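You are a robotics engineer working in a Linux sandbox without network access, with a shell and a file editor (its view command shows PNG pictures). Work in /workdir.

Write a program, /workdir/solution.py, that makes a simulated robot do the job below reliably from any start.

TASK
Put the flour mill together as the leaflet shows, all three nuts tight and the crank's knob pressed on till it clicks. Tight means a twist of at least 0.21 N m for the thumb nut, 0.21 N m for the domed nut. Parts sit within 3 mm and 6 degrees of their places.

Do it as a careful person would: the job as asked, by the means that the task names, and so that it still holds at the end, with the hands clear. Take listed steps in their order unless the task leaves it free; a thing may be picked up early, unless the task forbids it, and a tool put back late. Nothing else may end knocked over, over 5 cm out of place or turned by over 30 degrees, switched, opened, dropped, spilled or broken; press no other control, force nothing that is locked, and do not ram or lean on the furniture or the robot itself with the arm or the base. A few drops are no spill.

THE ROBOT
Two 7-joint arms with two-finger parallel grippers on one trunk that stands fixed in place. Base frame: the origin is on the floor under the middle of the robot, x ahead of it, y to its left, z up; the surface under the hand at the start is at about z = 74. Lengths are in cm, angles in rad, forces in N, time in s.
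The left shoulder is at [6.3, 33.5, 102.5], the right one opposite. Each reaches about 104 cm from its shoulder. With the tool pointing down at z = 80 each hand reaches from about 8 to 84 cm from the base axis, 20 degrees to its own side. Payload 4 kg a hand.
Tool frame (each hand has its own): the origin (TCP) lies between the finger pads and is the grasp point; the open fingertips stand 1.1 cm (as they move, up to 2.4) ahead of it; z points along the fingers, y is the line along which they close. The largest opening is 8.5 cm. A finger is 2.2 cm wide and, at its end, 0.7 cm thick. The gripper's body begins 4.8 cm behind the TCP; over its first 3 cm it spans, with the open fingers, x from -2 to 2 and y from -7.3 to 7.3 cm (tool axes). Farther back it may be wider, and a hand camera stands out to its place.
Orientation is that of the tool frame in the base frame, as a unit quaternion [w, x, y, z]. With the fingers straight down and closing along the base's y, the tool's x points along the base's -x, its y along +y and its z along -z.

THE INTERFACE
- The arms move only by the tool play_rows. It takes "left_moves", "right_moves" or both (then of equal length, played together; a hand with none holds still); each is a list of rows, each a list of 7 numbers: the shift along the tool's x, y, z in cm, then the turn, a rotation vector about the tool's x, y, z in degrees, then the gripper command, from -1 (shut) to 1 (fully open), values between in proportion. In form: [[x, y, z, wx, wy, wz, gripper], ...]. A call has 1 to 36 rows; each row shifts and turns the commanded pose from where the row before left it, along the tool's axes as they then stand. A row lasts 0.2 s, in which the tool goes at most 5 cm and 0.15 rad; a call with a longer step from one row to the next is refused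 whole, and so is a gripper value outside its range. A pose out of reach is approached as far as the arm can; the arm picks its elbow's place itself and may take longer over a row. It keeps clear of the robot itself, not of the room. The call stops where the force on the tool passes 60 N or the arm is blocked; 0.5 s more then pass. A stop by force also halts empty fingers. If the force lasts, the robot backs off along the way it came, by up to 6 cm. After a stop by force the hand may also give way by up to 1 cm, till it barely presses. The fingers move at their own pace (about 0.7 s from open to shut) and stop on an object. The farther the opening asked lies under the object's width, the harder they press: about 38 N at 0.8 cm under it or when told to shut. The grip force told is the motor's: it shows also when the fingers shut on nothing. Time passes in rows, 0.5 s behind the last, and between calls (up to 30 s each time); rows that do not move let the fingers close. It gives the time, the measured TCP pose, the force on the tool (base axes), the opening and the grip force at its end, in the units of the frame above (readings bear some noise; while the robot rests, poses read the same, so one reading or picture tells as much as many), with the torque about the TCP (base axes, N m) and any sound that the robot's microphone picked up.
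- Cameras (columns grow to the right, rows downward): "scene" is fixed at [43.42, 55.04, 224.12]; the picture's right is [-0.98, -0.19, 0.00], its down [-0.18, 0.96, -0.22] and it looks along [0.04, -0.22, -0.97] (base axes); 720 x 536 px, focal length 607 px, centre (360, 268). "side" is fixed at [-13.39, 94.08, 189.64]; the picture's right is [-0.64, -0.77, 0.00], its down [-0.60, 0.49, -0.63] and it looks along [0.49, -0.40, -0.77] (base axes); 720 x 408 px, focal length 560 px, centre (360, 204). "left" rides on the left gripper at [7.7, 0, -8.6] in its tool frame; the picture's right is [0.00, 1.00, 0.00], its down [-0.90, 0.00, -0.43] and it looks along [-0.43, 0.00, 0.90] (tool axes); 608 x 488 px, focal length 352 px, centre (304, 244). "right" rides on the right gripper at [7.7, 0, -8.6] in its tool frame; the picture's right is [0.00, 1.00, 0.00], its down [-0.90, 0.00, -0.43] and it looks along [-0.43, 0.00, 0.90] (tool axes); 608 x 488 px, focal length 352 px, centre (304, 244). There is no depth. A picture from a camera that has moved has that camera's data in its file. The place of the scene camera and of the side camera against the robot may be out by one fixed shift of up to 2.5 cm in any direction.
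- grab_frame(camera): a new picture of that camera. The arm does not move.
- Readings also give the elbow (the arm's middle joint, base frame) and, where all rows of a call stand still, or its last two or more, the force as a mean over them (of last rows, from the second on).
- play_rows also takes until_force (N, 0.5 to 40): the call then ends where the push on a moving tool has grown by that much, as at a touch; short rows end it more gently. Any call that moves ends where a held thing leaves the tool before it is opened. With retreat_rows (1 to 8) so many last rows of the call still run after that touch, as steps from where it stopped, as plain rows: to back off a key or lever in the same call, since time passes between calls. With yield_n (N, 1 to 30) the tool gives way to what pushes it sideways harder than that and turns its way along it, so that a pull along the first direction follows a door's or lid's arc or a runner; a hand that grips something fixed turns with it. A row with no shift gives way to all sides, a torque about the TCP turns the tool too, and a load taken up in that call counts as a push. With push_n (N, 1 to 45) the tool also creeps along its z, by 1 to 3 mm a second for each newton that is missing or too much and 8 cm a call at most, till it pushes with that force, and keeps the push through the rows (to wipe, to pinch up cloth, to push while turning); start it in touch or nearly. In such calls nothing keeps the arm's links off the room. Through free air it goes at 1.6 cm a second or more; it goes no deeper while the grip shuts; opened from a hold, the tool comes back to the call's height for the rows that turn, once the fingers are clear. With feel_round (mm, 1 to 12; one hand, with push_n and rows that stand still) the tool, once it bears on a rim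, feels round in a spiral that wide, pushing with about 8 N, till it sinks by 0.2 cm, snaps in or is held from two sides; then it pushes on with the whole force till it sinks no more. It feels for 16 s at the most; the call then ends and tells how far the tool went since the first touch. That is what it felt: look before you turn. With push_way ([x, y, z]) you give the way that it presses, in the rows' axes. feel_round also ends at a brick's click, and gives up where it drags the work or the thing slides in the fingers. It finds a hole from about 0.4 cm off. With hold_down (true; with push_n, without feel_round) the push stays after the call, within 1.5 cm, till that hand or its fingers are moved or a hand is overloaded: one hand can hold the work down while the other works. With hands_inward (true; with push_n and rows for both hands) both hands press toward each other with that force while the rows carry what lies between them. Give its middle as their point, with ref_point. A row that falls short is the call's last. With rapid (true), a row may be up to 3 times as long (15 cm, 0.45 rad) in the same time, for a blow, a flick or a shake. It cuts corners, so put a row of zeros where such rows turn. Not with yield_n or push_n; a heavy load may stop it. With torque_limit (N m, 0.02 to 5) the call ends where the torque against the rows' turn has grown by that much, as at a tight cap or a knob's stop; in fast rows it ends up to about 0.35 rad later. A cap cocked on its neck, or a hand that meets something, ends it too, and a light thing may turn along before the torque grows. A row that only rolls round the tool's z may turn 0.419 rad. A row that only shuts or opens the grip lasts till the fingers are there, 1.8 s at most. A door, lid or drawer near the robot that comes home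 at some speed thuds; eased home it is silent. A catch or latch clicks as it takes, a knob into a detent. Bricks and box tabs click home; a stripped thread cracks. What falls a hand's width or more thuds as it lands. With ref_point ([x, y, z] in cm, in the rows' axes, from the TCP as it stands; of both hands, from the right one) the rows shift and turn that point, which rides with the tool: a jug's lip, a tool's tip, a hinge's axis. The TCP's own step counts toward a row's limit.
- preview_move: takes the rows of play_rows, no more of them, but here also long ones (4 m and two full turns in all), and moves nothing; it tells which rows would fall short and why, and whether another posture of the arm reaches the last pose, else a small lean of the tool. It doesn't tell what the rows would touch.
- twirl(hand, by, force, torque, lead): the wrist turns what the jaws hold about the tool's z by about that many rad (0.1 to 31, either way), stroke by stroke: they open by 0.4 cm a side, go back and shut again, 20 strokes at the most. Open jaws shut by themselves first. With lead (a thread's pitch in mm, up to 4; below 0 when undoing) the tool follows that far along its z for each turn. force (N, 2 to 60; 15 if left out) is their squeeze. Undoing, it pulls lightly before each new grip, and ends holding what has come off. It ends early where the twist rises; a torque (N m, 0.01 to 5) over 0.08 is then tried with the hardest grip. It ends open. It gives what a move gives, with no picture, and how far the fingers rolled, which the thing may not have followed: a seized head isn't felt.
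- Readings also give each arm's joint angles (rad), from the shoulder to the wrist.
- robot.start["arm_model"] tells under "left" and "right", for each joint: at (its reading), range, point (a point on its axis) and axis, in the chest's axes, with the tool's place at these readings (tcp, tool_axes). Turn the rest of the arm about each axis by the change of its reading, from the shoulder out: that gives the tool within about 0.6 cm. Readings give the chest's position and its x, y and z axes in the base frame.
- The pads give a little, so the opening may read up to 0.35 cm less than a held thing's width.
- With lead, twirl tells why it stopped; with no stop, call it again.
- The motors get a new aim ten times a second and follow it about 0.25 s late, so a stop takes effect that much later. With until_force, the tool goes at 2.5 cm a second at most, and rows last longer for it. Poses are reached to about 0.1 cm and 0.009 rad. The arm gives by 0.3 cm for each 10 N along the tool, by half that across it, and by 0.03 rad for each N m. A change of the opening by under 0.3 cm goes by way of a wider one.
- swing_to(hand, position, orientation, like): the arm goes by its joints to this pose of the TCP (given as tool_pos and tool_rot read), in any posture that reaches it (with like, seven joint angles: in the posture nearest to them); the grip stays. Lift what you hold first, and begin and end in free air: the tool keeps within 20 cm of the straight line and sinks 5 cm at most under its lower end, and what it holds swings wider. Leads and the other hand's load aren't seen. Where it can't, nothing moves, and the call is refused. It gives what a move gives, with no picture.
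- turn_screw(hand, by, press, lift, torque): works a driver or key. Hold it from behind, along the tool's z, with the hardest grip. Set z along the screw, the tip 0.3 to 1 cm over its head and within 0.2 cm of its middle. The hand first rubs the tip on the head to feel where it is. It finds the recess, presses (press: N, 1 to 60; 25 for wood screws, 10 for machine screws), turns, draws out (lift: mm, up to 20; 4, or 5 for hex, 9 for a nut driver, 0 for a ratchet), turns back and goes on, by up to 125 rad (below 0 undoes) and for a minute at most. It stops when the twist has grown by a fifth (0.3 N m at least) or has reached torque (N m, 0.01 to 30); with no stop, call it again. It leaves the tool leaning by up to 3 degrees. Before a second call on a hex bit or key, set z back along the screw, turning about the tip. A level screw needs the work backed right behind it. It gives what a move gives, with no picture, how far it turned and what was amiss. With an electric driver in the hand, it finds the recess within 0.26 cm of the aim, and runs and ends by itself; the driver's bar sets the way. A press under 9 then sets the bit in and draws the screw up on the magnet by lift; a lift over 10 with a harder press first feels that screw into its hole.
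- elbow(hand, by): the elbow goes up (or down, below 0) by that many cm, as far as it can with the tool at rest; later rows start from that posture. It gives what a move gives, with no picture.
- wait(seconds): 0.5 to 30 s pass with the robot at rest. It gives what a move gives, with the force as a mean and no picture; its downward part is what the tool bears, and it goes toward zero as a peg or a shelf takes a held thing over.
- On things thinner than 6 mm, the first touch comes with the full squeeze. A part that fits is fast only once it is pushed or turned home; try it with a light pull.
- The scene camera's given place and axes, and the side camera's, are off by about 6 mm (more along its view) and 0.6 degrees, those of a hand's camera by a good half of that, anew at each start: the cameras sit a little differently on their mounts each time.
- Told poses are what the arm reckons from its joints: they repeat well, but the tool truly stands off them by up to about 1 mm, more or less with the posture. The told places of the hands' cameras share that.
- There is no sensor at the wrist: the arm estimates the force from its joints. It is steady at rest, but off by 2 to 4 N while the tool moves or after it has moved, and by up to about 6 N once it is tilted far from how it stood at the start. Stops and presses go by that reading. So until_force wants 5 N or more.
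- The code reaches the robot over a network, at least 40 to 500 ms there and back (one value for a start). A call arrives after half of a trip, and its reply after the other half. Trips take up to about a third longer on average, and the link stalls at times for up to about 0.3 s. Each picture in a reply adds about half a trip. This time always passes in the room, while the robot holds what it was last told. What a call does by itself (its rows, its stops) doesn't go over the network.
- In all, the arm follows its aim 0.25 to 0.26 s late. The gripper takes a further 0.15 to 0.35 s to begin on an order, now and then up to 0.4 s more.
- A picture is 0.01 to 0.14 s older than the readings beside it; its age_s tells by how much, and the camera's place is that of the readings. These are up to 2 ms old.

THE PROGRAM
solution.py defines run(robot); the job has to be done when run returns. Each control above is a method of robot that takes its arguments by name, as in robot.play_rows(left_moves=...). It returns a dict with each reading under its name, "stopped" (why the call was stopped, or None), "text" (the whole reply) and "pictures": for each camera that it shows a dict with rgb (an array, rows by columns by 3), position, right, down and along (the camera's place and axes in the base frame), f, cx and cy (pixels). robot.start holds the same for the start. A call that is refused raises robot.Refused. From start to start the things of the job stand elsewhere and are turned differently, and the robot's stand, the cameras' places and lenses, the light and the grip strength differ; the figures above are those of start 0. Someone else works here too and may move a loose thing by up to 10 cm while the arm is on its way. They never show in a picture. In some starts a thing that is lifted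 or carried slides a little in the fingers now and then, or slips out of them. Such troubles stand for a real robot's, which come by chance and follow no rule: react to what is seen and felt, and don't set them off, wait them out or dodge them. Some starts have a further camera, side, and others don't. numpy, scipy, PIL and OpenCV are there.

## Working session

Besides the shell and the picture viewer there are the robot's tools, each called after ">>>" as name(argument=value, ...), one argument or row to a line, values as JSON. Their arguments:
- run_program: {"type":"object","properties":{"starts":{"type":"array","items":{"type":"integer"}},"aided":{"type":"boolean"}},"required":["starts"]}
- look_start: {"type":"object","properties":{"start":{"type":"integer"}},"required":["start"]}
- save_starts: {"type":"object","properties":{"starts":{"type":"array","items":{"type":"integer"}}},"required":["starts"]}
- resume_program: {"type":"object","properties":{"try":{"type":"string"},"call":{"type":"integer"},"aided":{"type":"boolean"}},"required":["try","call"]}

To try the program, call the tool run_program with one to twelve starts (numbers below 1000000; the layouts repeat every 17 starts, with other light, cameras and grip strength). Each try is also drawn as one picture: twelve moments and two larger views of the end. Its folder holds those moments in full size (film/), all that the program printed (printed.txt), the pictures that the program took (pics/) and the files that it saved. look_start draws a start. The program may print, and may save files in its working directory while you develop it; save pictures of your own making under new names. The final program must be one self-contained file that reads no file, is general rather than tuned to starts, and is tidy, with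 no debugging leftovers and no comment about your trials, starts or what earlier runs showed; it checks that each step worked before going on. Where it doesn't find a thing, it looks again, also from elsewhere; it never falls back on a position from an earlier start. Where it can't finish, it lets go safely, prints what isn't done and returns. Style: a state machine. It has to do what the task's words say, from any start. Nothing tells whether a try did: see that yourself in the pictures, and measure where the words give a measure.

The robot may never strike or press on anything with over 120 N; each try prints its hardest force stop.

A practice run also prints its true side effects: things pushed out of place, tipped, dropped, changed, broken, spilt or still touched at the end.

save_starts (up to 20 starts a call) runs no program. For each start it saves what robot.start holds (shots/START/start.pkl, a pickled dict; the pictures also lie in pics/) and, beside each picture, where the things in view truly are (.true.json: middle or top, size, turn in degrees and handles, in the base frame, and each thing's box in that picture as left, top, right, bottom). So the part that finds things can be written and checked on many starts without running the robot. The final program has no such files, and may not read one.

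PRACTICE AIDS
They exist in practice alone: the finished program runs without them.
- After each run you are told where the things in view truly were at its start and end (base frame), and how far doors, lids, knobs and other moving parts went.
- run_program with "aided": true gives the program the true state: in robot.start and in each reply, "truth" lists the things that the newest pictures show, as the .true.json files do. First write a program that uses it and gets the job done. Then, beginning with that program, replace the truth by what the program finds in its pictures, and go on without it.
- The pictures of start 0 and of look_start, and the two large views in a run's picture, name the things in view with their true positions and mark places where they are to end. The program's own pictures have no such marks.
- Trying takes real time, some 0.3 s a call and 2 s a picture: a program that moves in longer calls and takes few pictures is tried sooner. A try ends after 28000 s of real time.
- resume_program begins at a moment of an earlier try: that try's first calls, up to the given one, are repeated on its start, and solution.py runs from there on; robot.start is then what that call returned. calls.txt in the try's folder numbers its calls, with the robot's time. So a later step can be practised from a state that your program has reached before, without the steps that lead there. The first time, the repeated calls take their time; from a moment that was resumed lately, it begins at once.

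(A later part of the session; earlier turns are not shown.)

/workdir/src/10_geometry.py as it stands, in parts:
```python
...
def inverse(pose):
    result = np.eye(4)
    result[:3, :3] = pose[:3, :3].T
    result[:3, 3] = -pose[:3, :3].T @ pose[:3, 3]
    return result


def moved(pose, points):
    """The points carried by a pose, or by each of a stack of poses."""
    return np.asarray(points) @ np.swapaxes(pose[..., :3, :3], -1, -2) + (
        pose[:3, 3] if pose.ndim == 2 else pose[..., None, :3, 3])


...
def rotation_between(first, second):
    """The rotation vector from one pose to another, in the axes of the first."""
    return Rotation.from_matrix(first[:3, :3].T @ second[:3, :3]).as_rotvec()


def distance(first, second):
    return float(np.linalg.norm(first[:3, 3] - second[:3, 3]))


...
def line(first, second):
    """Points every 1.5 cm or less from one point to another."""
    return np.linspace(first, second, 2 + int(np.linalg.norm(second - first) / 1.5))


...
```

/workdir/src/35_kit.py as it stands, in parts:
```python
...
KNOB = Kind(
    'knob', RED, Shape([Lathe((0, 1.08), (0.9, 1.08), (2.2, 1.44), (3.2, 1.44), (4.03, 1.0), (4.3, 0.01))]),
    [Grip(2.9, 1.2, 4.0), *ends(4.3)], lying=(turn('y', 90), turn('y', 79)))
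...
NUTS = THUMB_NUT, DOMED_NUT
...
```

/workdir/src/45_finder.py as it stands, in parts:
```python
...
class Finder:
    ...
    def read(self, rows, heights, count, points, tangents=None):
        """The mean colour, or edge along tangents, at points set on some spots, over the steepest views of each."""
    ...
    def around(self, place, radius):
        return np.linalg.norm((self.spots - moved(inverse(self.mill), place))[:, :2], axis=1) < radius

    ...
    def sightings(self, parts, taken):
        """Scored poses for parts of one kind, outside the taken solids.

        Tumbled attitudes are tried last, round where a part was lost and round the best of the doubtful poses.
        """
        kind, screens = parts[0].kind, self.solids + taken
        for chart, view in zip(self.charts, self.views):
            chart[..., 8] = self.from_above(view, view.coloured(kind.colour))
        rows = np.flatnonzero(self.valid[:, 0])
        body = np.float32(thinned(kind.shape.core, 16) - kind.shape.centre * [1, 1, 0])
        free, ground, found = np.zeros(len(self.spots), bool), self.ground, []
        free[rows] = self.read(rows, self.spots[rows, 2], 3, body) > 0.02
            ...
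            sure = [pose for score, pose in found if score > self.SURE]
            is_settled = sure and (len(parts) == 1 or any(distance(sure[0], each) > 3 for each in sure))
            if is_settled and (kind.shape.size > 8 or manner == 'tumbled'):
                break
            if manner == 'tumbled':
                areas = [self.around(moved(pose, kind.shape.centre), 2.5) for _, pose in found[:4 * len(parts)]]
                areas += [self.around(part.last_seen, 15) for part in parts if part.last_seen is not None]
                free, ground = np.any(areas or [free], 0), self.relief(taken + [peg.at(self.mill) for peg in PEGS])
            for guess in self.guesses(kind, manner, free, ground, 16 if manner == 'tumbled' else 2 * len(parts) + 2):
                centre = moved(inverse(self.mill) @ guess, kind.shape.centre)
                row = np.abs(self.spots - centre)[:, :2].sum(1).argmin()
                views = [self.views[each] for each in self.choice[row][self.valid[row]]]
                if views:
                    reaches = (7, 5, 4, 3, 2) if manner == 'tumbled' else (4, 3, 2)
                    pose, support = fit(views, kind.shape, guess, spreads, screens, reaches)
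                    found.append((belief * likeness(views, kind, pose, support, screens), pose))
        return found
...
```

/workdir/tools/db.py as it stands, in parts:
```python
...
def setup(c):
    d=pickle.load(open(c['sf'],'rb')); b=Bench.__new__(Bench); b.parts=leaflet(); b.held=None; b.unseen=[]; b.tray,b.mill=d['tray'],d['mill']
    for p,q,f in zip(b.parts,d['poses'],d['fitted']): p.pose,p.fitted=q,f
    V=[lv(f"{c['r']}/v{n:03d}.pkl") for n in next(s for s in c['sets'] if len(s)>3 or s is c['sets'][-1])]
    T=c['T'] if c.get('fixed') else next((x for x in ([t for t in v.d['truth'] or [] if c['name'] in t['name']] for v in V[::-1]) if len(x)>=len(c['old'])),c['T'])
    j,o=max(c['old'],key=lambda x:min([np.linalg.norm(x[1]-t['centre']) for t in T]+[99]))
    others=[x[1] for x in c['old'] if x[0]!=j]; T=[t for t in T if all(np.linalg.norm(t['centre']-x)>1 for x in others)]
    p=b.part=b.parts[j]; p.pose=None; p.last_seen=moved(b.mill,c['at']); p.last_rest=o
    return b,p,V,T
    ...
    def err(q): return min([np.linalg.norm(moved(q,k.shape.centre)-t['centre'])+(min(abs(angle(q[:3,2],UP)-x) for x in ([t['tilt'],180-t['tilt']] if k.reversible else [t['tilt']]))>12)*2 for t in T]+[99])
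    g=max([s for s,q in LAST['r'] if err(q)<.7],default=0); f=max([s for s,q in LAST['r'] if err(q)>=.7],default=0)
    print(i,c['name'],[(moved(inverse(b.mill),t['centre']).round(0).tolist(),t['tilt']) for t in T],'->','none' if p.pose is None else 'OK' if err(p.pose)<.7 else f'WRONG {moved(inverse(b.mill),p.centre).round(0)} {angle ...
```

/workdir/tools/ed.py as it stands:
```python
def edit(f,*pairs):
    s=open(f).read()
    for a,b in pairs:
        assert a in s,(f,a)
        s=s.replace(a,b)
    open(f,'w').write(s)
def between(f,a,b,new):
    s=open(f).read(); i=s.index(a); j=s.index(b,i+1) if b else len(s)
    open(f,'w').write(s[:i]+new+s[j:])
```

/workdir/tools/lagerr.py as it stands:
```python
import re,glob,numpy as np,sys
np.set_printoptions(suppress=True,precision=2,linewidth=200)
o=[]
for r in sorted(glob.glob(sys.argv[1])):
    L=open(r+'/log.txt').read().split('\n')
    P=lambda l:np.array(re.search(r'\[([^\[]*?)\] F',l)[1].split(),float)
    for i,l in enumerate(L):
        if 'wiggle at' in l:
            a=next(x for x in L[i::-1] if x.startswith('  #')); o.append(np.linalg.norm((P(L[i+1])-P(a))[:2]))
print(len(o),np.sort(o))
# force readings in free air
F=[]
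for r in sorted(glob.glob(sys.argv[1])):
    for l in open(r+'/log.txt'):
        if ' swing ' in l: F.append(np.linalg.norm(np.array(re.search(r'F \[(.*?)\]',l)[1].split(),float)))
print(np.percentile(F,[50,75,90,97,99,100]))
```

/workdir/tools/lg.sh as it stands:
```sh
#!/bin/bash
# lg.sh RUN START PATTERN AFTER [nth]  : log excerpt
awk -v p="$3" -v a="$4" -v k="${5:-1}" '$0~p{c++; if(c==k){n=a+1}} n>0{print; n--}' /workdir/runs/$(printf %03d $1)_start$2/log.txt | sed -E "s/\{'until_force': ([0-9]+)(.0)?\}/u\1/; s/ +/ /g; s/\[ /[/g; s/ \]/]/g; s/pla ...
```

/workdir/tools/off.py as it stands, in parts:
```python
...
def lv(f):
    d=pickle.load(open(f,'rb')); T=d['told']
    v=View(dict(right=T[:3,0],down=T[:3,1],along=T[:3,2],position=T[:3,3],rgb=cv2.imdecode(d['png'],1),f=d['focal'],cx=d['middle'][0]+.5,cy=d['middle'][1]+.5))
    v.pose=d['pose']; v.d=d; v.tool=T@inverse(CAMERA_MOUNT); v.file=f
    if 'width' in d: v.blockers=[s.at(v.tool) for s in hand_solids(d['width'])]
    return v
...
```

```bash
cd /workdir && export OMP_NUM_THREADS=1 OPENBLAS_NUM_THREADS=1 && cat src/50_hand.py && cat > tools/ch.py <<'E'
from off import *
r='runs/021_start2574'
S=[lv(f'{r}/v{n:03d}.pkl') for n in range(1,21)]; G=[lv(f'{r}/v{n:03d}.pkl') for n in range(62,81)]
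for g in G:
    s=min(S,key=lambda s:np.abs(s.told-g.told)[:3,:3].max()*20+distance(s.told,g.told)+100*(s.d['tag'][0]!=g.d['tag'][0]))
    print(g.file[-7:-4],s.file[-7:-4],round(distance(s.told,g.told),2),round(np.degrees(np.linalg.norm(rotation_between(s.told,g.told))),1),end=' | ')
E
python tools/ch.py
```

```text
# ---------------------------------------------------------------- the hands

WIDEST = 8.5
ARM_RADIUS = 5.0
CAMERA_MOUNT = shift(7.7, 0, -8.6) @ turn('y', -25.51) @ turn('z', 90)
TRUNK = [box(-15, 16, -52, 52, 0, 76), post(4, 74, 230, -9)]


def finger_joints(opening):
    """The (y, z) of a finger's linkage: inner pivot, inner hinge, outer hinge, outer bend."""
    hinge = np.array([opening / 2 + 0.78, tip_reach(opening) - 4.45])
    swing = np.arcsin(3.76 / 5.715) - np.arcsin((opening / 2 - 0.49) / 5.715) - 0.12
    bend = np.array([3.06, -8.3]) + 3.17 * np.array([np.cos(swing), np.sin(swing)])
    return np.array([1.27, -7.7]), hinge, hinge + [1.75, -0.65], bend


def hand_balls(opening):
    """Balls that fill the hand, as rows of x, y, z and radius in the tool frame; the pads come first."""
    half, tip = opening / 2, tip_reach(opening)
    pivot, hinge, outer, bend = finger_joints(opening)
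    side = [(x, half + 0.35, tip - back, 0.35) for x in (-0.75, 0, 0.75) for back in (0.38, 1.1, 1.9, 2.7, 3.4)]
    side += [(0, half + 0.75, tip - back, 0.7) for back in (1.9, 2.8, 3.7)]
    side += [(x, *spot, 0.65) for x in (-1.35, 0, 1.35) for spot in np.linspace(hinge, pivot, 5)[:4]]
    side += [(x, *spot, 0.8) for x in (-0.6, 0.6) for spot in np.linspace(outer, bend, 4)]
    side += [(x, 0.9, -5.8, 1.0) for x in (-1, 1)]
    side += [(0, 2, -8, 2), (-4.3, 0.9, -9.5, 1.5), (6.3, 3.2, -14.7, 2.1)]
    balls = [(x, sign * y, z, radius) for x, y, z, radius in side for sign in (1, -1)]
    balls += [(2.6, 0, -9.8, 1.4), (5.5, 0, -11.2, 1.1), (8.2, 0, -10.0, 1.9), (6.3, 0, -14.7, 2.1)]
    return np.array(balls + [(0, 0, z, 4.3) for z in (-12, -16, -21, -26, -31)])


def hand_solids(opening):
    """Boxes round what the hand's own camera sees of it, in the tool frame."""
    half, tip = opening / 2, tip_reach(opening)
    pivot, hinge, outer, _ = finger_joints(opening)
    solids = [box(-2, 2, -1.7, 1.7, -8, -4.75)]
    for sign in (1, -1):
        solids += [box(-1.2, 1.2, sign * (half - 0.08), sign * (half + 0.85), tip - 3.85, tip + 0.08),
                   box(-0.8, 0.8, sign * half, sign * (half + 1.5), tip - 4.5, tip - 0.6)]
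        for a, b, width in ((pivot, hinge, 2.0), (outer, hinge, 1.4)):
            lean = np.degrees(np.arctan2(sign * (a[0] - b[0]), b[1] - a[1]))
            pose = shift(0, sign * (a[0] + b[0]) / 2, (a[1] + b[1]) / 2) @ turn('x', lean)
            solids.append(Solid(pose, [width, 0.7, np.linalg.norm(b - a) / 2 + 0.65]))
    return solids


def quaternion(pose):
    return np.roll(Rotation.from_matrix(pose[:3, :3]).as_quat(), 1).tolist()


class Link:
    """The line to the robot; keeps the newest readings and the sounds that were heard."""

    def __init__(self, robot):
        self.robot, self.readings, self.sounds = robot, robot.start, ''

    def call(self, control, **arguments):
        try:
            reply = getattr(self.robot, control)(**arguments)
        except self.robot.Refused as refusal:
            raise Setback(f'{control} was refused: {refusal}') from refusal
        if 'time_s' in reply:
            self.readings = reply
            self.sounds += str(reply.get('heard') or '')
        return reply


class Hand:
    """One arm with its gripper and camera.

    Its poses are reckoned from the camera's told place, so that they agree with what the camera measures.
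    """

    def __init__(self, link, name):
        self.link, self.name = link, name
        self.chain = Chain(link.robot.start['arm_model'][name], np.array(link.readings['chest position']))
        x, y, _ = self.chain.shoulder
        self.body = [post(7.5, 74, 112, x, -y), post(5.5, 74, 96, x, y), *TRUNK]
        self.correction = np.eye(4)
        self.offset = np.zeros(3)
        self.lens = View(link.robot.start['pictures'][name])
        self.opening = WIDEST
        self.load = np.zeros((0, 4))
        self.lag = np.eye(4)

    def read(self, what):
        return np.array(self.link.readings[f'{self.name}_{what}'], float)

    @property
    def pose(self):
        pose = shift(*(self.read('tool_pos') + self.offset))
        pose[:3, :3] = Rotation.from_quat(np.roll(self.read('tool_rot'), -1)).as_matrix()
        return pose

    @property
    def aimed(self):
        """The pose that the arm was last told to take; a touch or the joints' steps keep the tool off it."""
        return self.pose @ self.lag

    @aimed.setter
    def aimed(self, pose):
        """The aim is taken to lie no farther from the tool than the force accounts for."""
        tool, give = self.pose, 0.07 + 0.05 * np.maximum(np.abs(self.read('ft_force')) - 2.5, 0)
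        pose = blend(pose, tool, 0.2 if distance(pose, tool) < 1.5 else 1)
        self.lag = inverse(tool) @ placed(pose, np.clip(pose[:3, 3], tool[:3, 3] - give, tool[:3, 3] + give))

    @property
    def width(self):
        return float(self.read('gripper_width'))

    def look(self):
        view = View(self.link.call('grab_frame', camera=self.name)['pictures'][self.name], self.correction)
        view.tool = view.told @ inverse(CAMERA_MOUNT)
        view.blockers = [solid.at(view.tool) for solid in hand_solids(self.width)]
        self.offset = self.offset + view.tool[:3, 3] - self.pose[:3, 3]
        return view

    def prospect(self, tool):
        """Stands for the view from a tool pose, to tell what would show in it."""
        view = copy.copy(self.lens)
        view.pose = tool @ CAMERA_MOUNT @ self.correction
        view.blockers = [solid.at(tool) for solid in hand_solids(self.width)]
        return view

    def solids(self):
        """The arm and hand as obstacles for the other arm."""
        _, points, tool = (value[0] for value in self.chain.links(self.read('joint angles')[None]))
        solids = [box(-5.5, 10, -4.6, 4.6, -17, -8).at(tool), box(-2, 2, -7.3, 7.3, -9, -2.5).at(tool)]
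        solids += [solid.at(tool) for solid in hand_solids(self.width)]
        for a, b in ((1, 3), (3, 5), (5, 6)):
            along = points[b] - points[a]
            pose = placed(twist(unit(np.cross(UP, along)) * np.radians(angle(UP, along))), points[a])
            solids.append(post(ARM_RADIUS, -4, np.linalg.norm(along) + 4).at(pose))
        return solids

    def follow(self, poses, **options):
        """Plays one row for each pose; tells whether it was stopped."""
        for first in range(0, len(poses), 36):
            chunk = [self.aimed, *poses[first:first + 36]]
            rows = [[*(inverse(a) @ b)[:3, 3].round(4).tolist(), *np.degrees(rotation_between(a, b)).round(4).tolist(),
                     2 * self.opening / WIDEST - 1] for a, b in zip(chunk, chunk[1:])]
            stopped = self.link.call('play_rows', **{f'{self.name}_moves': rows}, **options)['stopped']
            if stopped:
                passed = [blend(a, b, share) for a, b in zip(chunk, chunk[1:]) for share in np.linspace(0, 1, 9)]
                self.aimed = min(passed, key=lambda pose: distance(pose, self.pose))
                return True
            self.aimed = chunk[-1]
        return False

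    def slide(self, target, step=2.0, **options):
        """Moves in a straight line, in touch with something or not; tells whether it was stopped."""
        start = self.aimed
        turning = np.linalg.norm(rotation_between(start, target))
        count = 1 + int(max(distance(start, target) / step, turning / min(0.12, 0.2 * step)))
        shares = np.arange(1, count + 1) / count
        if step > 1:
            shares = np.r_[shares[:-1], 1 - 0.3 / count, 1]
        return self.follow([blend(start, target, share) for share in shares], **options)

    def move(self, target, step=2.0):
        """Moves in a straight line through free air."""
        for _ in range(3):
            stopped = self.slide(target, step) or np.linalg.norm(self.read('ft_force')) > 20
            if stopped or distance(self.pose, target) < 0.2:
                break
            self.aimed = self.pose
        if stopped or distance(self.pose, target) > 1:
            raise Setback(f'the {self.name} hand stopped short')

    def ease(self, target):
        """Moves in a straight line close to things, ready to stop at a touch."""
        if self.slide(target, 0.5, until_force=8) and distance(self.pose, target) > 0.25:
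            raise Setback(f'the {self.name} hand stopped short')

    def push(self, way, force, rows=3):
        """Presses along a direction of the base frame for so many rows."""
        self.follow([self.aimed] * rows, push_n=force, push_way=(way @ self.pose[:3, :3]).tolist())
        self.aimed = self.pose

    def grip(self, opening):
        self.opening = float(np.clip(opening, 0, WIDEST))
        self.follow([self.aimed])

    def twirl(self, turns, torque, pitch):
        """Screws what stands between the fingers on, and ends open; tells the turns made and why it stopped early."""
        reply = self.link.call('twirl', hand=self.name, by=2 * np.pi * turns, torque=torque, lead=10 * pitch)
        self.opening, self.aimed = self.width, self.pose
        return reply.get('fingers rolled', 0) / (2 * np.pi), reply['stopped'] or ''

    def gaps(self, postures, solids):
        """For each posture, the room round the arm, the hand and its load."""
        arm, tool = self.chain.balls(postures)
        balls = np.vstack([hand_balls(max(self.width, self.opening)), self.load])
        centres = moved(tool, balls[:, :3])
        upper_arm = np.concatenate([arm[:, :4], np.tile(self.chain.shoulder, (len(arm), 1, 1))], 1)
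        own = np.linalg.norm(centres[:, :, None] - upper_arm[:, None], axis=3).min(2) - balls[:, 3] - ARM_RADIUS
        return np.min([clearance(solids, arm, ARM_RADIUS), own.min(1) - 1,
                       clearance(solids + self.body, centres, balls[:, 3])], 0)

    def reach(self, paths, solids, margin=0.25):
        """For paths of tool poses, [path, step], the cost of the best posture and that posture."""
        count, steps = paths.shape[:2]
        postures = self.chain.postures(paths.reshape(-1, 4, 4)).reshape(count, steps, -1, 7)
        cost = self.chain.strain(postures, 0.08 + margin / 4).max(1)
        cost[np.abs(np.diff(postures, axis=1)).max((1, 3), initial=0) > 1.3] = np.inf
        cost += (0.5 if len(self.load) else 0.25) * np.abs(postures[:, 0] - self.read('joint angles')).max(-1)
        costs, best = np.full(count, np.inf), np.zeros((count, 7))
        for choice in np.argsort(cost, 1).T[:12]:
            todo = np.flatnonzero(np.isinf(costs) & np.isfinite(cost[np.arange(count), choice]))
            if len(todo):
                arm = self.chain.balls(postures[todo, :, choice[todo]].reshape(-1, 7))[0][:, :11]
                room = clearance(solids + self.body[:1], arm.reshape(len(todo), -1, 3), ARM_RADIUS)
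                todo = todo[room > 2 + 4 * margin]
                costs[todo], best[todo] = cost[todo, choice[todo]], postures[todo, 0, choice[todo]]
        return costs, best

    def route(self, goal, solids):
        """Postures to swing through, without touching anything and if possible without tipping the load, or None."""
        start = self.read('joint angles')
        tight = np.minimum(self.gaps(np.array([start, goal]), solids) - 0.1, 0.3)
        verticals = self.chain.links(np.array([start, goal]))[2][:, 2, :3]

        def is_clear(a, b, widening, tipping):
            postures = np.linspace(a, b, 3 + int(np.abs(b - a).max() / 0.03))
            tilts = np.arccos(np.clip(self.chain.links(postures)[2][:, 2, :3] @ verticals.T, -1, 1))
            if len(self.load) and np.degrees(tilts.sum(1).max()) > angle(*verticals) + 2 * tipping:
                return False
            away = np.linalg.norm(postures[:, None] - [start, goal], axis=2)
            return np.all(self.gaps(postures, solids) > np.minimum((tight + widening * away).min(1), 2.5))

        def raised(posture, height):
            pose = self.chain.tool(posture)
            inward = unit((self.chain.shoulder - pose[:3, 3]) * [1, 1, 0])
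            for pull in (0, 5, 10) if height > pose[2, 3] + 1 else ():
                above = shift(*pull * inward + (height - pose[2, 3]) * UP) @ pose
                choices = self.chain.postures(above[None])[0]
                costs = np.linalg.norm(choices - posture, axis=1) + 0.05 * self.chain.strain(choices)
                if np.isfinite(costs.min()):
                    return self.chain.polished(choices[costs.argmin()], above)
            return posture

        routes, climb, descent, random = [[]], [start], [goal], np.random.default_rng(0)
        for height in (90, 97, 104, 111, 118):
            climb, descent = climb + [raised(climb[-1], height)], [raised(descent[0], height)] + descent
            routes += [[descent[0]], [climb[-1]], [climb[-1], descent[0]], climb + descent]
        for spread, level in itertools.product(np.linspace(0.05, 0.45, 12), (0, 2, 3, 4, 5)):
            middle = (climb[level] + descent[-1 - level]) / 2 + random.normal(0, spread, 7)
            middle = np.clip(middle, self.chain.low + 0.2, self.chain.high - 0.2)
            routes.append([*climb[:level + 1], middle, *descent[-1 - level:]])
        for limits, route in itertools.product(((5, 25), (1, 35), (0.2, 180)), routes):
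            stops = [start, *route, goal]
            swings = [(a, b) for a, b in zip(stops, stops[1:]) if np.abs(b - a).max() > 0.002]
            if all(is_clear(a, b, *limits) for a, b in swings):
                return [stop for a, b in swings for stop in self.legs(a, b)]
        return None

    def legs(self, start, goal):
        """Splits a swing until the tool keeps near the straight line in each leg."""
        way = self.chain.links(np.linspace(start, goal, 9))[2][:, :3, 3]
        if np.linalg.norm(way - np.linspace(way[0], way[-1], 9), axis=1).max() < 4.5:
            return [goal]
        return self.legs(start, (start + goal) / 2) + self.legs((start + goal) / 2, goal)

    def swing(self, posture, pose=None, halvings=3):
        """Goes by the joints to a posture; tells whether the arm took it.

        A swing that is refused is halved, and a short one is played as rows.
        """
        pose = self.chain.tool(posture) if pose is None else pose
        try:
            stopped = self.link.call('swing_to', hand=self.name, position=(pose[:3, 3] - self.offset).tolist(),
                                     orientation=quaternion(pose), like=posture.tolist())['stopped']
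            self.aimed = pose
        except Setback:
            if halvings:
                self.swing((self.read('joint angles') + posture) / 2, None, halvings - 1)
                return self.swing(posture, pose, halvings - 1)
            stopped = self.slide(pose)
        if stopped or distance(self.pose, pose) > 1:
            raise Setback(f'the {self.name} arm stopped short')
        return np.abs(self.read('joint angles') - posture).max() < 0.3

    def travel(self, target, solids, posture=None, opening=None):
        """Swings the arm to a tool pose, round the solids, and sets the fingers to an opening."""
        if opening is not None and opening < self.opening:
            self.grip(opening)
        if posture is None:
            (cost,), (posture,) = self.reach(target[None, None], solids)
            if np.isinf(cost):
                raise Setback(f'the {self.name} arm does not reach')
        for _ in range(4):
            stops = self.route(self.chain.polished(posture, target), solids)
            if stops is None:
                self.slide(shift(z=4) @ self.pose, 0.5, until_force=8)
            elif all(self.swing(stop) for stop in stops[:-1]):
                break
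        else:
            raise Setback(f'the {self.name} arm has no clear way')
        if stops:
            self.swing(stops[-1], target)
        if opening is not None and opening > self.opening:
            self.grip(opening)
062 002 8.82 30.5 | 063 003 0.27 0.1 | 064 004 0.25 0.2 | 065 005 0.37 0.3 | 066 006 6.49 31.5 | 067 007 8.3 31.5 | 068 006 11.61 10.2 | 069 009 8.13 10.2 | 070 010 5.14 0.3 | 071 011 9.8 31.5 | 072 012 5.54 0.2 | 073 013 5.05 0.1 | 074 014 0.24 0.3 | 075 015 8.7 31.7 | 076 016 3.35 30.0 | 077 017 3.33 30.4 | 078 018 6.02 10.0 | 079 019 0.29 0.2 | 080 020 0.23 0.5 | 
```

```bash
cd /workdir && export OMP_NUM_THREADS=1 OPENBLAS_NUM_THREADS=1 && grep -n "last_seen" src/*.py exp/*.py tools/sim.py tools/res.py | cut -c1-170; W=170 tools/lg.sh 21 2780 "^SHUT drawer" 14 1;  W=170 tools/lg.sh 21 2780 "SETBACK shut" 45 1 | grep -v "look v"
```

```text
src/35_kit.py:209:        self.pose = self.last_seen = None
src/45_finder.py:195:                areas += [self.around(part.last_seen, 15) for part in parts if part.last_seen is not None]
src/70_job.py:134:            self.part.last_seen = moved(self.carried, self.part.kind.shape.centre)
src/70_job.py:201:        if part.last_seen is not None and np.linalg.norm(np.cross(part.last_seen - self.seat[:3, 3], self.way)) < 7:
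src/70_job.py:203:        if part.last_seen is not None and part.pose is None:
src/70_job.py:204:            x, y, _ = moved(inverse(self.tray), part.last_seen)
src/70_job.py:221:        self.part.last_seen = self.part.centre
exp/present.py:13:            part.last_seen=part.centre; part.setbacks=1; self.search()
SHUT drawer cpu 88 
 #108 243s l p1 [-9.25 4.7 85.6] F [1 0 -1] w 0.0 
 #109 245s l swing [-15.48 4.71 85.87] F [2 0 0] w 0.0 
 #110 248s l p13 u8 [-15.51 4.7 79.81] F [0 0 0] w 0.0 
 #111 252s l p19 u10 [-9.93 4.71 79.84] F [0 1 0] w 0.0 
 #112 255s l p11 u7 [-9.22 4.7 79.89] F [-2 0 0] w 0.0 TOUCH 
 #113 257s l p6 [-15.48 4.7 85.85] F [2 -2 0] w 0.0 
CHECK drawer cpu 88 
 look v28 call 114
 fit track BODY sup 0.57 c [-1.12 -0.06 85.99] d [-0.02 -0.06 -0.] rot [0 0 -0.] yaw 0.0 tilt 0.0
 fit track BODY sup 0.58 c [-1.12 -0.07 85.99] d [-0.02 0.03 -0.] rot [0 0 -0.] yaw 0.0 tilt 0.0
 fit measure DRAWER sup 0.57 c [-2.38 4.79 77.95] d [-0.02 0.09 -0.] rot [0 0 -0.] yaw 0.0 tilt 0.0
 fit measure DRAWER sup 0.31 c [-2.82 4.8 77.95] d [-0.06 0 -0.] rot [0 0 0.1] yaw 0.1 tilt 0.0
 likeness 0.57
CHOOSE drawer cpu 89 {'wswing_to': 202, 'wgrab_frame': 42, 'wprows': 139}
!! SETBACK shut drawer the hand has no room to shut it
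RECOVER drawer cpu 115 
SEARCH drawer cpu 115 
 #160 376s r swing [-9.86 -4.75 96.93] F [-1 -1 2] w 6.56 
 #161 378s r swing [-0.23 -4.24 111.51] F [-1 1 3] w 6.53 
 #162 381s r swing [0.57 -16.53 115.68] F [-1 2 3] w 6.53 
 #163 383s r swing [-8.48 -41.11 113.32] F [0 -1 2] w 6.53 
 #164 386s r swing [-33.26 -60.56 111.95] F [1 0 0] w 6.53 
 #165 391s l swing [-15.1 25.46 104.94] F [0 0 1] w 6.53 
 #166 395s l swing [-5.32 2.77 97.05] F [-2 0 -1] w 6.53 
 #167 396s l p1 [-5.32 2.78 97.05] F [-1 0 -1] w 8.52 
 #169 398s l swing [-5.33 2.71 104.01] F [1 0 1] w 8.52 
 #170 407s l swing [-5.38 -12.16 103.99] F [0 -1 -2] w 8.52 
 #171 409s l swing [-5.4 -12.22 97.06] F [-1 -2 0] w 8.52 
 #173 410s l swing [-5.29 -12.28 103.99] F [0 0 0] w 8.52 
 #174 414s l swing [-10.68 4.58 104.01] F [-2 0 -1] w 8.52 
 #175 416s l swing [-10.63 4.58 93.49] F [-3 2 -1] w 8.52 
 fit track BODY sup 0.68 c [-0.99 -0.02 85.99] d [0.11 -0.02 0.] rot [0 0 0.1] yaw 0.1 tilt 0.0
 fit track BODY sup 0.69 c [-0.99 -0.03 85.99] d [0.02 -0.03 0.] rot [0 0 0.1] yaw 0.2 tilt 0.0
 fit find_started DRAWER sup 0.17 c [-2.37 -4.71 77.94] d [-0.01 -0.01 -0.01] rot [0 -0.7 0.6] yaw 0.7 tilt 0.7
 fit find_started DRAWER sup 0.72 c [-7.06 -4.7 77.98] d [-0.03 -0.01 0.03] rot [-0.1 -0.2 0.] yaw 0.1 tilt 0.2
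 fit find_started DRAWER sup 0.72 c [-7.06 -4.7 77.98] d [0.07 -0.01 0.03] rot [-0.1 -0.2 -0.] yaw 0.1 tilt 0.2
 fit find_started DRAWER sup 0.72 c [-7.06 -4.7 77.98] d [-0.03 -0.01 0.03] rot [-0.1 -0.2 0.] yaw 0.1 tilt 0.2
 likeness 0.12
 likeness 0.72
 likeness 0.72
 likeness 0.72
 found drawer (array([-7.06, -4.7 , 77.98]), 0)
SHUT drawer cpu 118 
 #177 419s l p1 [-10.74 4.63 93.52] F [-3 2 -1] w 0.0 
 #178 424s l swing [-16.09 -2.65 87.23] F [0 0 -1] w 0.0 
 #179 428s l swing [-15.41 -4.71 85.83] F [0 1 0] w 0.0 
 #180 432s l p13 u8 [-15.46 -4.72 79.85] F [0 0 1] w 0.0 
 #181 436s l p19 u10 [-9.93 -4.68 79.86] F [0 -1 -1] w 0.0 
 #182 439s l p11 u7 [-9.32 -4.67 79.79] F [0 -1 0] w 0.0 TOUCH 
 #183 441s l p6 [-15.43 -4.72 85.85] F [-2 1 -2] w 0.0 
CHECK drawer cpu 118 
 fit track BODY sup 0.70 c [-1.2 -0.06 85.99] d [-0.1 -0.06 -0.] rot [0 0 -0.2] yaw -0.1 tilt 0.0
 fit track BODY sup 0.59 c [-1.2 0.11 85.99] d [0.01 0.01 -0.] rot [0 0 -0.2] yaw -0.1 tilt 0.0
 fit measure DRAWER sup 0.53 c [-2.38 -4.65 77.95] d [-0.02 0.05 0.] rot [0 0 -0.2] yaw -0.0 tilt 0.0
 fit measure DRAWER sup 0.30 c [-2.72 -4.64 77.95] d [0.03 -0.04 -0.] rot [0 0 -0.1] yaw 0.0 tilt 0.0
 likeness 0.53
```

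```bash
cd /workdir && W=170 tools/lg.sh 21 2162 "^INSERT stone case" 42 1 | grep -v "swing"; python tools/lagerr.py 'runs/021_*' | tail -5
```

```text
INSERT stone case cpu 153 
 #364 827s l p20 u7 [-0.82 -0.14 100.87] F [3 1 2] w 5.77 part [0.07 -0.07 96.37] 
 #365 832s l p21 u7 [-0.79 -0.21 96.87] F [2 1 1] w 5.77 part [0.11 -0.14 92.37] 
 #366 837s l p20 u7 [-0.77 -0.18 92.74] F [1 1 1] w 5.77 part [0.12 -0.1 88.24] 
 #367 840s l p21 u7 [-0.79 -0.17 91.41] F [1 0 1] w 5.77 part [0.11 -0.08 86.91] TOUCH 
 #368 842s l p26 u7 [-0.79 -0.21 89.92] F [2 1 1] w 5.77 part [0.11 -0.12 85.42] TOUCH 
 #369 844s l p18 u7 [-0.76 -0.17 89.85] F [1 0 3] w 5.77 part [0.14 -0.05 85.35] TOUCH 
 #370 848s l p18 u7 [-0.68 -0.2 87.14] F [3 1 1] w 5.77 part [0.23 -0.11 82.64] TOUCH 
 #371 850s l p4 u7 [-0.68 -0.2 87.11] F [3 1 1] w 5.77 part [0.23 -0.11 82.61] TOUCH 
 look v77 call 372
 fit load CASE sup 0.64 c [0.18 -0.18 85.39] d [-0.01 -0.01 0.06] rot [1.3 -4.6 -0.] yaw 170.0 tilt 4.8
 fit track BODY sup 0.66 c [-1.11 -0.02 85.99] d [0 -0.02 0.] rot [0 0 -0.1] yaw -0.1 tilt 0.0
 fit track BODY sup 0.64 c [-1.11 -0.03 85.99] d [-0.01 -0.03 0.] rot [0 0 -0.] yaw -0.0 tilt 0.0
 wiggle at 0.73 reach 0.25
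 #373 853s l p2 [-0.71 -0.3 87.41] F [3 1 0] w 5.77 part [-0.04 -0.24 82.98] 
 #374 854s l p2 u10 [-1. -0.18 87.56] F [4 -1 2] w 5.77 part [0.02 -0.1 83.2] 
 #375 862s l p34 u10 [-0.85 -0.17 87.02] F [6 1 10] w 5.77 part [0.2 -0.08 82.67] 
 #376 863s l p3 u7 [-0.8 -0.2 86.72] F [6 1 13] w 5.77 part [0.26 -0.09 82.37] 
 #377 864s l p1 u7 [-0.81 -0.2 86.72] F [6 0 14] w 5.77 part [0.26 -0.09 82.38] 
 #378 865s l p1 u7 [-0.81 -0.2 86.71] F [7 -1 15] w 5.77 part [0.27 -0.08 82.37] 
 look v78 call 379
 fit load CASE sup 0.73 c [0.05 -0.1 84.25] d [-0.18 -0.01 -0.82] rot [0.6 -2.2 -0.] yaw 169.7 tilt 1.6
RELEASE stone case cpu 157 
 #380 869s l p1 [-0.83 -0.21 86.7] F [2 0 2] w 6.67 
 #381 877s l p36 u12 [-0.78 0.07 103.77] F [2 0 1] w 6.67 
 #382 879s l p5 u12 [-0.69 -0.11 106.96] F [1 0 0] w 6.67 
CHECK stone case cpu 157 
 look v79 call 383
 fit track BODY sup 0.63 c [-1.11 -0.02 85.99] d [-0.01 -0.02 -0.] rot [0 0 0.] yaw -0.0 tilt 0.0
 fit track BODY sup 0.63 c [-1.12 -0.02 85.99] d [-0.01 -0.02 -0.] rot [0 0 -0.] yaw -0.1 tilt 0.0
 fit measure CASE sup 0.14 c [-0.11 -0.06 84.9] d [-0.11 -0.06 -0.] rot [0 0 0.] yaw 169.8 tilt 0.0
 fit measure CASE sup 0.19 c [-0.15 -0.15 84.9] d [-0.05 -0.05 -0.] rot [0 0 0.] yaw 169.8 tilt 0.0
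 likeness 0.14
!! SETBACK check stone case it is not in its place
RECOVER stone case cpu 158 
SEARCH stone case cpu 158 
 #386 894s l p1 [0 7.46 109.35] F [1 0 0] w 8.49 
 look v80 call 387
 look v81 call 389
26 [0.01 0.01 0.01 0.02 0.02 0.02 0.03 0.04 0.04 0.05 0.05 0.05 0.06 0.06 0.06 0.07 0.08 0.08 0.1  0.1  0.11 0.11 0.11 0.13 0.17 0.25]
[2.24 3.   3.61 4.47 5.39 8.6 ]
```

```bash
cd /workdir && W=170 tools/lg.sh 21 2162 "SETBACK check stone" 50 1 | grep -v -E "swing|track|look"; echo; W=170 tools/lg.sh 21 2677 "^CARRY bush" 120 1 | grep -v -E "track|look"
```

```text
!! SETBACK check stone case it is not in its place
RECOVER stone case cpu 158 
SEARCH stone case cpu 158 
 #386 894s l p1 [0 7.46 109.35] F [1 0 0] w 8.49 
 fit find_started CASE sup 0.81 c [-0.22 -0.1 85.02] d [-0.22 -0.1 0.12] rot [0 -0.5 0.] yaw -0.0 tilt 0.5
 fit find_started CASE sup 0.81 c [-0.22 -0.1 85.03] d [-0.22 -0.1 0.03] rot [0 -0.5 0.] yaw -0.0 tilt 0.5
 fit find_started CASE sup 0.81 c [-0.22 -0.1 85.03] d [-0.22 -0.1 0.03] rot [0 -0.5 0.] yaw -0.0 tilt 0.5
 fit find_started CASE sup 0.81 c [-0.22 -0.1 85.03] d [-0.22 -0.1 0.03] rot [0 -0.5 0.] yaw -0.0 tilt 0.5
 likeness 0.81
 likeness 0.81
 likeness 0.81
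 likeness 0.81
 found stone case (array([-0.22, -0.1 , 85.03]), 1)
CHECK stone case cpu 159 
 fit measure CASE sup 0.87 c [-0.17 -0.16 84.9] d [-0.15 -0.16 0.] rot [0 0 -0.] yaw -0.0 tilt 0.5
 fit measure CASE sup 0.87 c [-0.17 -0.16 84.9] d [-0.05 0.04 -0.] rot [0 0 -0.1] yaw -0.1 tilt 0.5
 likeness 0.87
APPROACH hopper cpu 160 
 #393 914s l p1 [-5.28 9.26 105.81] F [4 1 1] w 2.57 
 fit measure HOPPER sup 0.92 c [-13.8 18.08 78.7] d [0 0 0.] rot [0 0 -0.] yaw 0.1 tilt 0.0
 fit measure HOPPER sup 0.92 c [-13.8 18.08 78.7] d [0 0 0.] rot [0 0 -0.] yaw 0.1 tilt 0.0
 likeness 0.92
 move left cost 1.6 fam (0, 0, 35, 1.15) w 0.35 spin 285 open 2.6 -> None
PICK hopper cpu 162 
 #396 917s l p2 [-9.76 19.93 88.34] F [2 1 -1] w 2.57 
 #397 920s l p11 u8 [-9.8 19.94 83.37] F [3 0 1] w 2.57 
 #398 922s l p2 [-9.79 19.94 83.39] F [3 0 1] w 2.57 
 #399 923s l p1 [-9.79 19.96 83.37] F [2 0 2] w 0.4 
 #400 925s l p6 [-9.76 19.94 89.21] F [1 2 0] w 0.4 part [-13.76 18.07 81.03] 
 fit load HOPPER sup 0.79 c [-13.66 17.94 84.53] d [0.13 -0.05 0.08] rot [-0.6 0.4 -0.] yaw 0.1 tilt 0.7
CARRY hopper cpu 164 
 fit load HOPPER sup 0.72 c [-4.58 4.62 106.04] d [0 0 0.] rot [0 0 0.] yaw -5.0 tilt 0.2

CARRY bush cpu 202 
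 #507 1343s l swing [-14.72 -0.56 97.05] F [0 -1 -1] w 2.79 part [-14.95 -0.04 93.27] 
 #508 1346s l swing [-0.12 -3.09 106.26] F [-2 0 0] w 2.79 part [-0.03 -2.55 102.48] 
 fit load BUSH sup 0.73 c [-0.03 -2.5 104.2] d [0.01 0.05 0.14] rot [0 0 -0.] yaw 54.6 tilt 0.3
 fit sight_spindle SPINDLE sup 0.31 c [0.26 -0.04 90.4] d [-0.02 0.02 0.] rot [-0.1 -0.1 0.] yaw 2.9 tilt 1.5
 #510 1350s l p3 [0.35 -0.71 106.13] F [-1 -1 1] w 2.79 part [0.46 -0.11 102.5] 
 #511 1352s l p3 u8 [0.34 -0.7 104.63] F [0 -1 3] w 2.79 part [0.48 -0.1 101.] 
 #512 1353s l p2 [0.36 -0.71 104.19] F [-1 0 2] w 2.79 part [0.5 -0.11 100.56] 
 lead_in [0.5 -0.12 0.]
INSERT bush cpu 204 
 #513 1355s l p20 u7 [0.45 -0.75 103.78] F [-2 -1 1] w 2.79 part [0.59 -0.15 100.15] TOUCH 
 #514 1356s l p21 u7 [0.43 -0.75 103.78] F [-2 -1 1] w 2.79 part [0.57 -0.15 100.15] TOUCH 
 #515 1358s l p21 u7 [0.42 -0.77 103.78] F [-1 0 2] w 2.79 part [0.56 -0.17 100.15] TOUCH 
 fit load BUSH sup 0.71 c [0.57 -0.18 101.65] d [0 0 0.] rot [0 0 0.] yaw 54.6 tilt 0.3
 wiggle at 6.01 reach 0.25
 #517 1362s l p2 [0.31 -0.8 104.08] F [0 1 0] w 2.79 part [0.46 -0.21 100.44] 
 #518 1363s l p1 u10 [0.34 -0.71 103.94] F [-1 -1 1] w 2.79 part [0.46 -0.09 100.31] 
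 #519 1370s l p34 u10 [0.65 -0.68 103.72] F [-1 0 2] w 2.79 part [0.76 -0.08 100.08] TOUCH 
 #520 1372s l p21 u7 [0.68 -0.71 103.72] F [-1 -1 2] w 2.79 part [0.8 -0.12 100.08] TOUCH 
 #521 1374s l p21 u7 [0.65 -0.73 103.72] F [0 -1 1] w 2.79 part [0.79 -0.13 100.08] TOUCH 
 fit load BUSH sup 0.71 c [0.8 -0.12 101.68] d [0 0 0.] rot [0 0 0.] yaw 54.6 tilt 0.1
 wiggle at 6.03 reach 0.37
 #523 1378s l p2 [0.65 -0.72 104.13] F [0 1 0] w 2.79 part [0.78 -0.11 100.5] 
 #524 1379s l p1 u10 [0.44 -0.71 103.99] F [0 0 0] w 2.79 part [0.57 -0.1 100.36] 
 #525 1384s l p34 u10 [0.72 -0.66 103.76] F [-1 -1 1] w 2.79 part [0.84 -0.05 100.13] TOUCH 
 #526 1386s l p21 u7 [0.71 -0.68 103.75] F [-1 0 0] w 2.79 part [0.84 -0.07 100.12] TOUCH 
 #527 1388s l p21 u7 [0.72 -0.68 103.75] F [-1 0 1] w 2.79 part [0.85 -0.07 100.12] TOUCH 
 fit load BUSH sup 0.72 c [0.82 -0.09 101.68] d [0 0 0.] rot [0 0 0.] yaw 54.6 tilt 0.1
 wiggle at 6.03 reach 0.49
 #529 1392s l p2 [0.67 -0.69 104.17] F [-1 0 0] w 2.79 part [0.81 -0.09 100.54] 
 #530 1393s l p2 u10 [0.37 -0.78 103.96] F [-1 -1 0] w 2.79 part [0.51 -0.18 100.33] 
 #531 1398s l p34 u10 [0.7 -0.52 103.78] F [0 -1 1] w 2.79 part [0.84 0.08 100.15] TOUCH 
 #532 1400s l p20 u7 [0.71 -0.51 103.77] F [-1 0 0] w 2.79 part [0.85 0.09 100.14] TOUCH 
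 #533 1402s l p21 u7 [0.72 -0.52 103.77] F [0 0 1] w 2.79 part [0.86 0.08 100.14] TOUCH 
 fit load BUSH sup 0.68 c [0.84 0.1 101.67] d [0 0 0.] rot [0 0 0.] yaw 54.6 tilt 0.1
!! SETBACK insert bush it does not go on
RECOVER bush cpu 211 
 #535 1406s l p6 u12 [0.72 -0.6 106.31] F [0 0 0] w 2.79 part [0.85 0 102.68] 
CARRY bush cpu 211 
 #536 1409s l swing [-2.83 -1.98 110.91] F [0 -2 1] w 2.79 part [-3.18 -1.46 107.28] 
 #537 1410s l swing [2.14 -2.34 106.09] F [-1 0 1] w 2.79 part [1.79 -1.83 102.46] 
 fit load BUSH sup 0.69 c [1.76 -1.84 104.02] d [0 0 0.] rot [0 0 0.] yaw 100.1 tilt 0.1
 fit sight_spindle SPINDLE sup 0.65 c [0.02 0.04 90.4] d [0.01 0 0.] rot [0 0.1 -0.1] yaw 2.9 tilt 0.0
 #539 1414s l p3 [0.36 -0.48 106.15] F [1 -2 1] w 2.79 part [0.02 0.03 102.51] 
 #540 1416s l p4 u8 [0.39 -0.46 104.61] F [-1 -1 4] w 2.79 part [0.04 0.06 100.97] 
 #541 1418s l p2 [0.35 -0.46 104.11] F [0 -1 2] w 2.79 part [0 0.06 100.47] 
 lead_in [0.02 0.04 -0.]
INSERT bush cpu 213 
 #542 1423s l p21 u7 [0.34 -0.47 100.2] F [-1 -1 1] w 2.79 part [-0.01 0.05 96.56] 
 #543 1427s l p14 u7 [0.33 -0.46 97.95] F [0 0 3] w 2.79 part [-0.02 0.06 94.31] TOUCH 
 #544 1428s l p3 u7 [0.34 -0.46 97.95] F [-1 -1 4] w 2.79 part [-0.01 0.06 94.31] TOUCH 
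 fit load BUSH sup 0.71 c [0.07 0.08 95.84] d [0 0 0.] rot [0 0 0.] yaw 100.1 tilt 0.1
RELEASE bush cpu 214 
 #546 1432s l p1 [0.42 -0.44 97.92] F [-1 -1 3] w 3.68 
 #547 1436s l p17 u12 [0.39 -0.37 106.1] F [-1 0 0] w 3.68 
CHECK bush cpu 214 
 fit measure BUSH sup 0.79 c [0.09 0.01 95.65] d [0.09 0.01 0.] rot [0 0 -0.] yaw 100.2 tilt 0.0
 fit measure BUSH sup 0.79 c [0.09 0.01 95.65] d [-0.01 0.01 0.] rot [0 0 -0.] yaw 100.2 tilt 0.0
 likeness 0.79
CHOOSE bush cpu 215 {'wswing_to': 720, 'wgrab_frame': 186, 'wprows': 1381}
APPROACH thumb nut cpu 215 
 #549 1446s l swing [11.03 -0.27 103.99] F [1 0 0] w 3.68 
 #550 1449s l swing [11.05 -0.31 82.51] F [1 0 2] w 3.68 
 #551 1450s l p1 [11. -0.36 82.52] F [1 -1 1] w 4.97 
 fit measure THUMB_NUT sup 0.71 c [11.03 -0.38 74.71] d [-0.01 -0.09 -0.] rot [0 0 0.] yaw -0.0 tilt 0.0
 fit measure THUMB_NUT sup 0.70 c [11.03 -0.39 74.71] d [-0.01 0.01 -0.] rot [0 0 0.] yaw -0.0 tilt 0.0
 likeness 0.71
 fit is_other_way_up NUT_FOOT sup 0.24 c [11.49 -0.21 75.37] d [-0.04 -0.03 0.] rot [2.1 3.3 0.] yaw -113.6 tilt 176.1
 move left cost 1.4 fam (0, 0, 0, 1.15) w 2.75 spin 0 open 5.0 -> None
PICK thumb nut cpu 216 
 #553 1453s l p2 [11. -0.43 81.58] F [-1 -1 1] w 4.97 
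 #554 1456s l p11 u8 [11.06 -0.41 76.57] F [1 -1 1] w 4.97 
 #555 1457s l p2 [11.08 -0.41 76.61] F [-1 -1 1] w 4.97 
 #556 1459s l p1 [11.08 -0.41 76.63] F [0 0 1] w 2.68 
 #557 1461s l p6 [11.08 -0.44 82.57] F [1 -1 -1] w 2.68 part [11.03 -0.43 79.94] 
 fit load THUMB_NUT sup 0.79 c [10.99 -0.52 80.61] d [-0.01 -0.07 -0.] rot [0 -0.1 -0.] yaw -0.1 tilt 0.1
CARRY thumb nut cpu 217 
 #559 1465s l swing [11.1 -0.32 97.02] F [1 1 -1] w 2.68 part [11.04 -0.38 94.39] 
 #560 1468s l swing [-1.78 5.83 101.86] F [1 0 0] w 2.68 part [-1.8 5.74 99.23] 
 fit load THUMB_NUT sup 0.76 c [-1.74 5.72 100.02] d [0 0 0.] rot [0 0 0.] yaw 39.9 tilt 0.0
 fit offset ROD_TIP sup 0.50 c [-0.02 7.49 94.28] d [-0.02 -0.01 0.] rot [0 0 0.] yaw 0.0 tilt 0.0
 #562 1472s l p3 [-0.03 7.59 101.93] F [-1 -2 0] w 2.68 part [-0.04 7.5 99.3] 
 #563 1474s l p4 u8 [0 7.52 100.38] F [0 0 0] w 2.68 part [-0.01 7.43 97.75] 
 #564 1475s l p2 [0.02 7.56 99.9] F [0 -1 2] w 2.68 part [0.01 7.47 97.27] 
 lead_in [-0.02 -0.01 0.]
INSERT thumb nut cpu 219 
 #565 1478s l p13 u7 [0.02 7.55 98.37] F [1 -1 2] w 2.6 part [0.01 7.47 95.74] TOUCH 
 #566 1480s l p6 u7 [0.02 7.55 98.37] F [0 -1 1] w 2.6 part [0.01 7.47 95.74] TOUCH 
 fit load THUMB_NUT sup 0.70 c [-0.04 7.47 96.46] d [-0.02 -0.03 0.01] rot [0 -0.1 -0.] yaw 39.9 tilt 0.1
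TIGHTEN thumb nut cpu 220 
 #568 1533s l twirl {'by': 12.566370614359172, 'torque': 0.42, 'lead': 1.25} [0 7.6 98.18] F [0 2 0] w 3.87 part [0.02 7.75 95.56] {'fingers rolled': 12.566, 'strokes': 5
 #569 1594s l twirl {'by': 12.566370614359172, 'torque': 0.42, 'lead': 1.25} [0.02 7.6 97.84] F [0 1 0] w 3.87 part [0.06 7.76 95.22] {'fingers rolled': 12.566, 'strokes'
 #570 1664s l twirl {'by': 12.566370614359172, 'torque': 0.42, 'lead': 1.25} [-0.01 7.57 97.59] F [1 0 1] w 3.93 part [0 7.73 94.97] the twist at the wrist rose to the to
RELEASE thumb nut cpu 221 
 #571 1666s l p1 [-0.01 7.58 97.59] F [1 0 1] w 4.8 
```

```bash
cd /workdir && export OMP_NUM_THREADS=1 OPENBLAS_NUM_THREADS=1 && grep -n -A4 "^def line" src/10_geometry.py && python - <<'E'
exec(open('tools/ed.py').read())
edit('src/35_kit.py',
("        self.pose = self.last_seen = None\n        self.fitted, self.to_fasten = False, kind in (*NUTS, KNOB)\n        self.missed_at, self.failed_grasps = [], []\n",
 "        self.pose, self.fitted, self.to_fasten = None, False, kind in (*NUTS, KNOB)\n        # The trail leads from where the part last rested to where the hand was without it.\n        self.trail, self.missed_at, self.failed_grasps = [], [], []\n"))
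edit('src/45_finder.py',
("                areas += [self.around(part.last_seen, 15) for part in parts if part.last_seen is not None]\n",
 "                areas += [self.around(place, 15) for part in parts if part.trail\n                          for place in line(part.trail[0], part.trail[-1])]\n"),
("16 if manner == 'tumbled' else","40 if manner == 'tumbled' else"),
("Tumbled attitudes are tried last, round where a part was lost and round","Tumbled attitudes are tried last, along the trail of a lost part and round"))
edit('src/70_job.py',
("            self.part.last_seen = moved(self.carried, self.part.kind.shape.centre)\n","            self.part.trail.append(moved(self.carried, self.part.kind.shape.centre))\n"),
("if part.last_seen is not None and np.linalg.norm(np.cross(part.last_seen - self","if part.trail and np.linalg.norm(np.cross(part.trail[-1] - self"),
("        if part.last_seen is not None and part.pose is None:\n            x, y, _ = moved(inverse(self.tray), part.last_seen)\n","        if part.trail and part.pose is None:\n            x, y, _ = moved(inverse(self.tray), part.trail[-1])\n"),
("        self.part.last_seen = self.part.centre\n","        self.part.trail = [self.part.centre]\n"))
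edit('tools/db.py',("p.last_seen=moved(b.mill,c['at']); p.last_rest=o","p.trail=[o,moved(b.mill,c['at'])]"),("    g=max([s for s","    pickle.dump(p.pose,open(f'/tmp/found{i}.pkl','wb'))\n    g=max([s for s"))
E
awk 'length>120 {print FILENAME": "FNR}' src/*.py; time python tools/db.py 100 101 73 89 91 25
```

```text
73:def line(first, second):
74-    """Points every 1.5 cm or less from one point to another."""
75-    return np.linspace(first, second, 2 + int(np.linalg.norm(second - first) / 1.5))
76-
77-
25 spindle [([24.0, -11.0, 75.0], 92)] -> OK true 0.54 false 0.24 44s
73 spindle [([-2.0, -12.0, 76.0], 92)] -> OK true 0.34 false 0.26 49s
89 spindle [([2.0, -12.0, 76.0], 90)] -> OK true 0.34 false 0.30 45s
91 spindle [([12.0, -21.0, 76.0], 81)] -> OK true 0.44 false 0.24 43s
100 spindle [([3.0, -10.0, 84.0], 30)] -> OK true 0.46 false 0.28 47s
101 spindle [([3.0, -10.0, 84.0], 30)] -> OK true 0.40 false 0.17 61s
real	4m49.742s
user	4m48.894s
sys	0m1.151s
```

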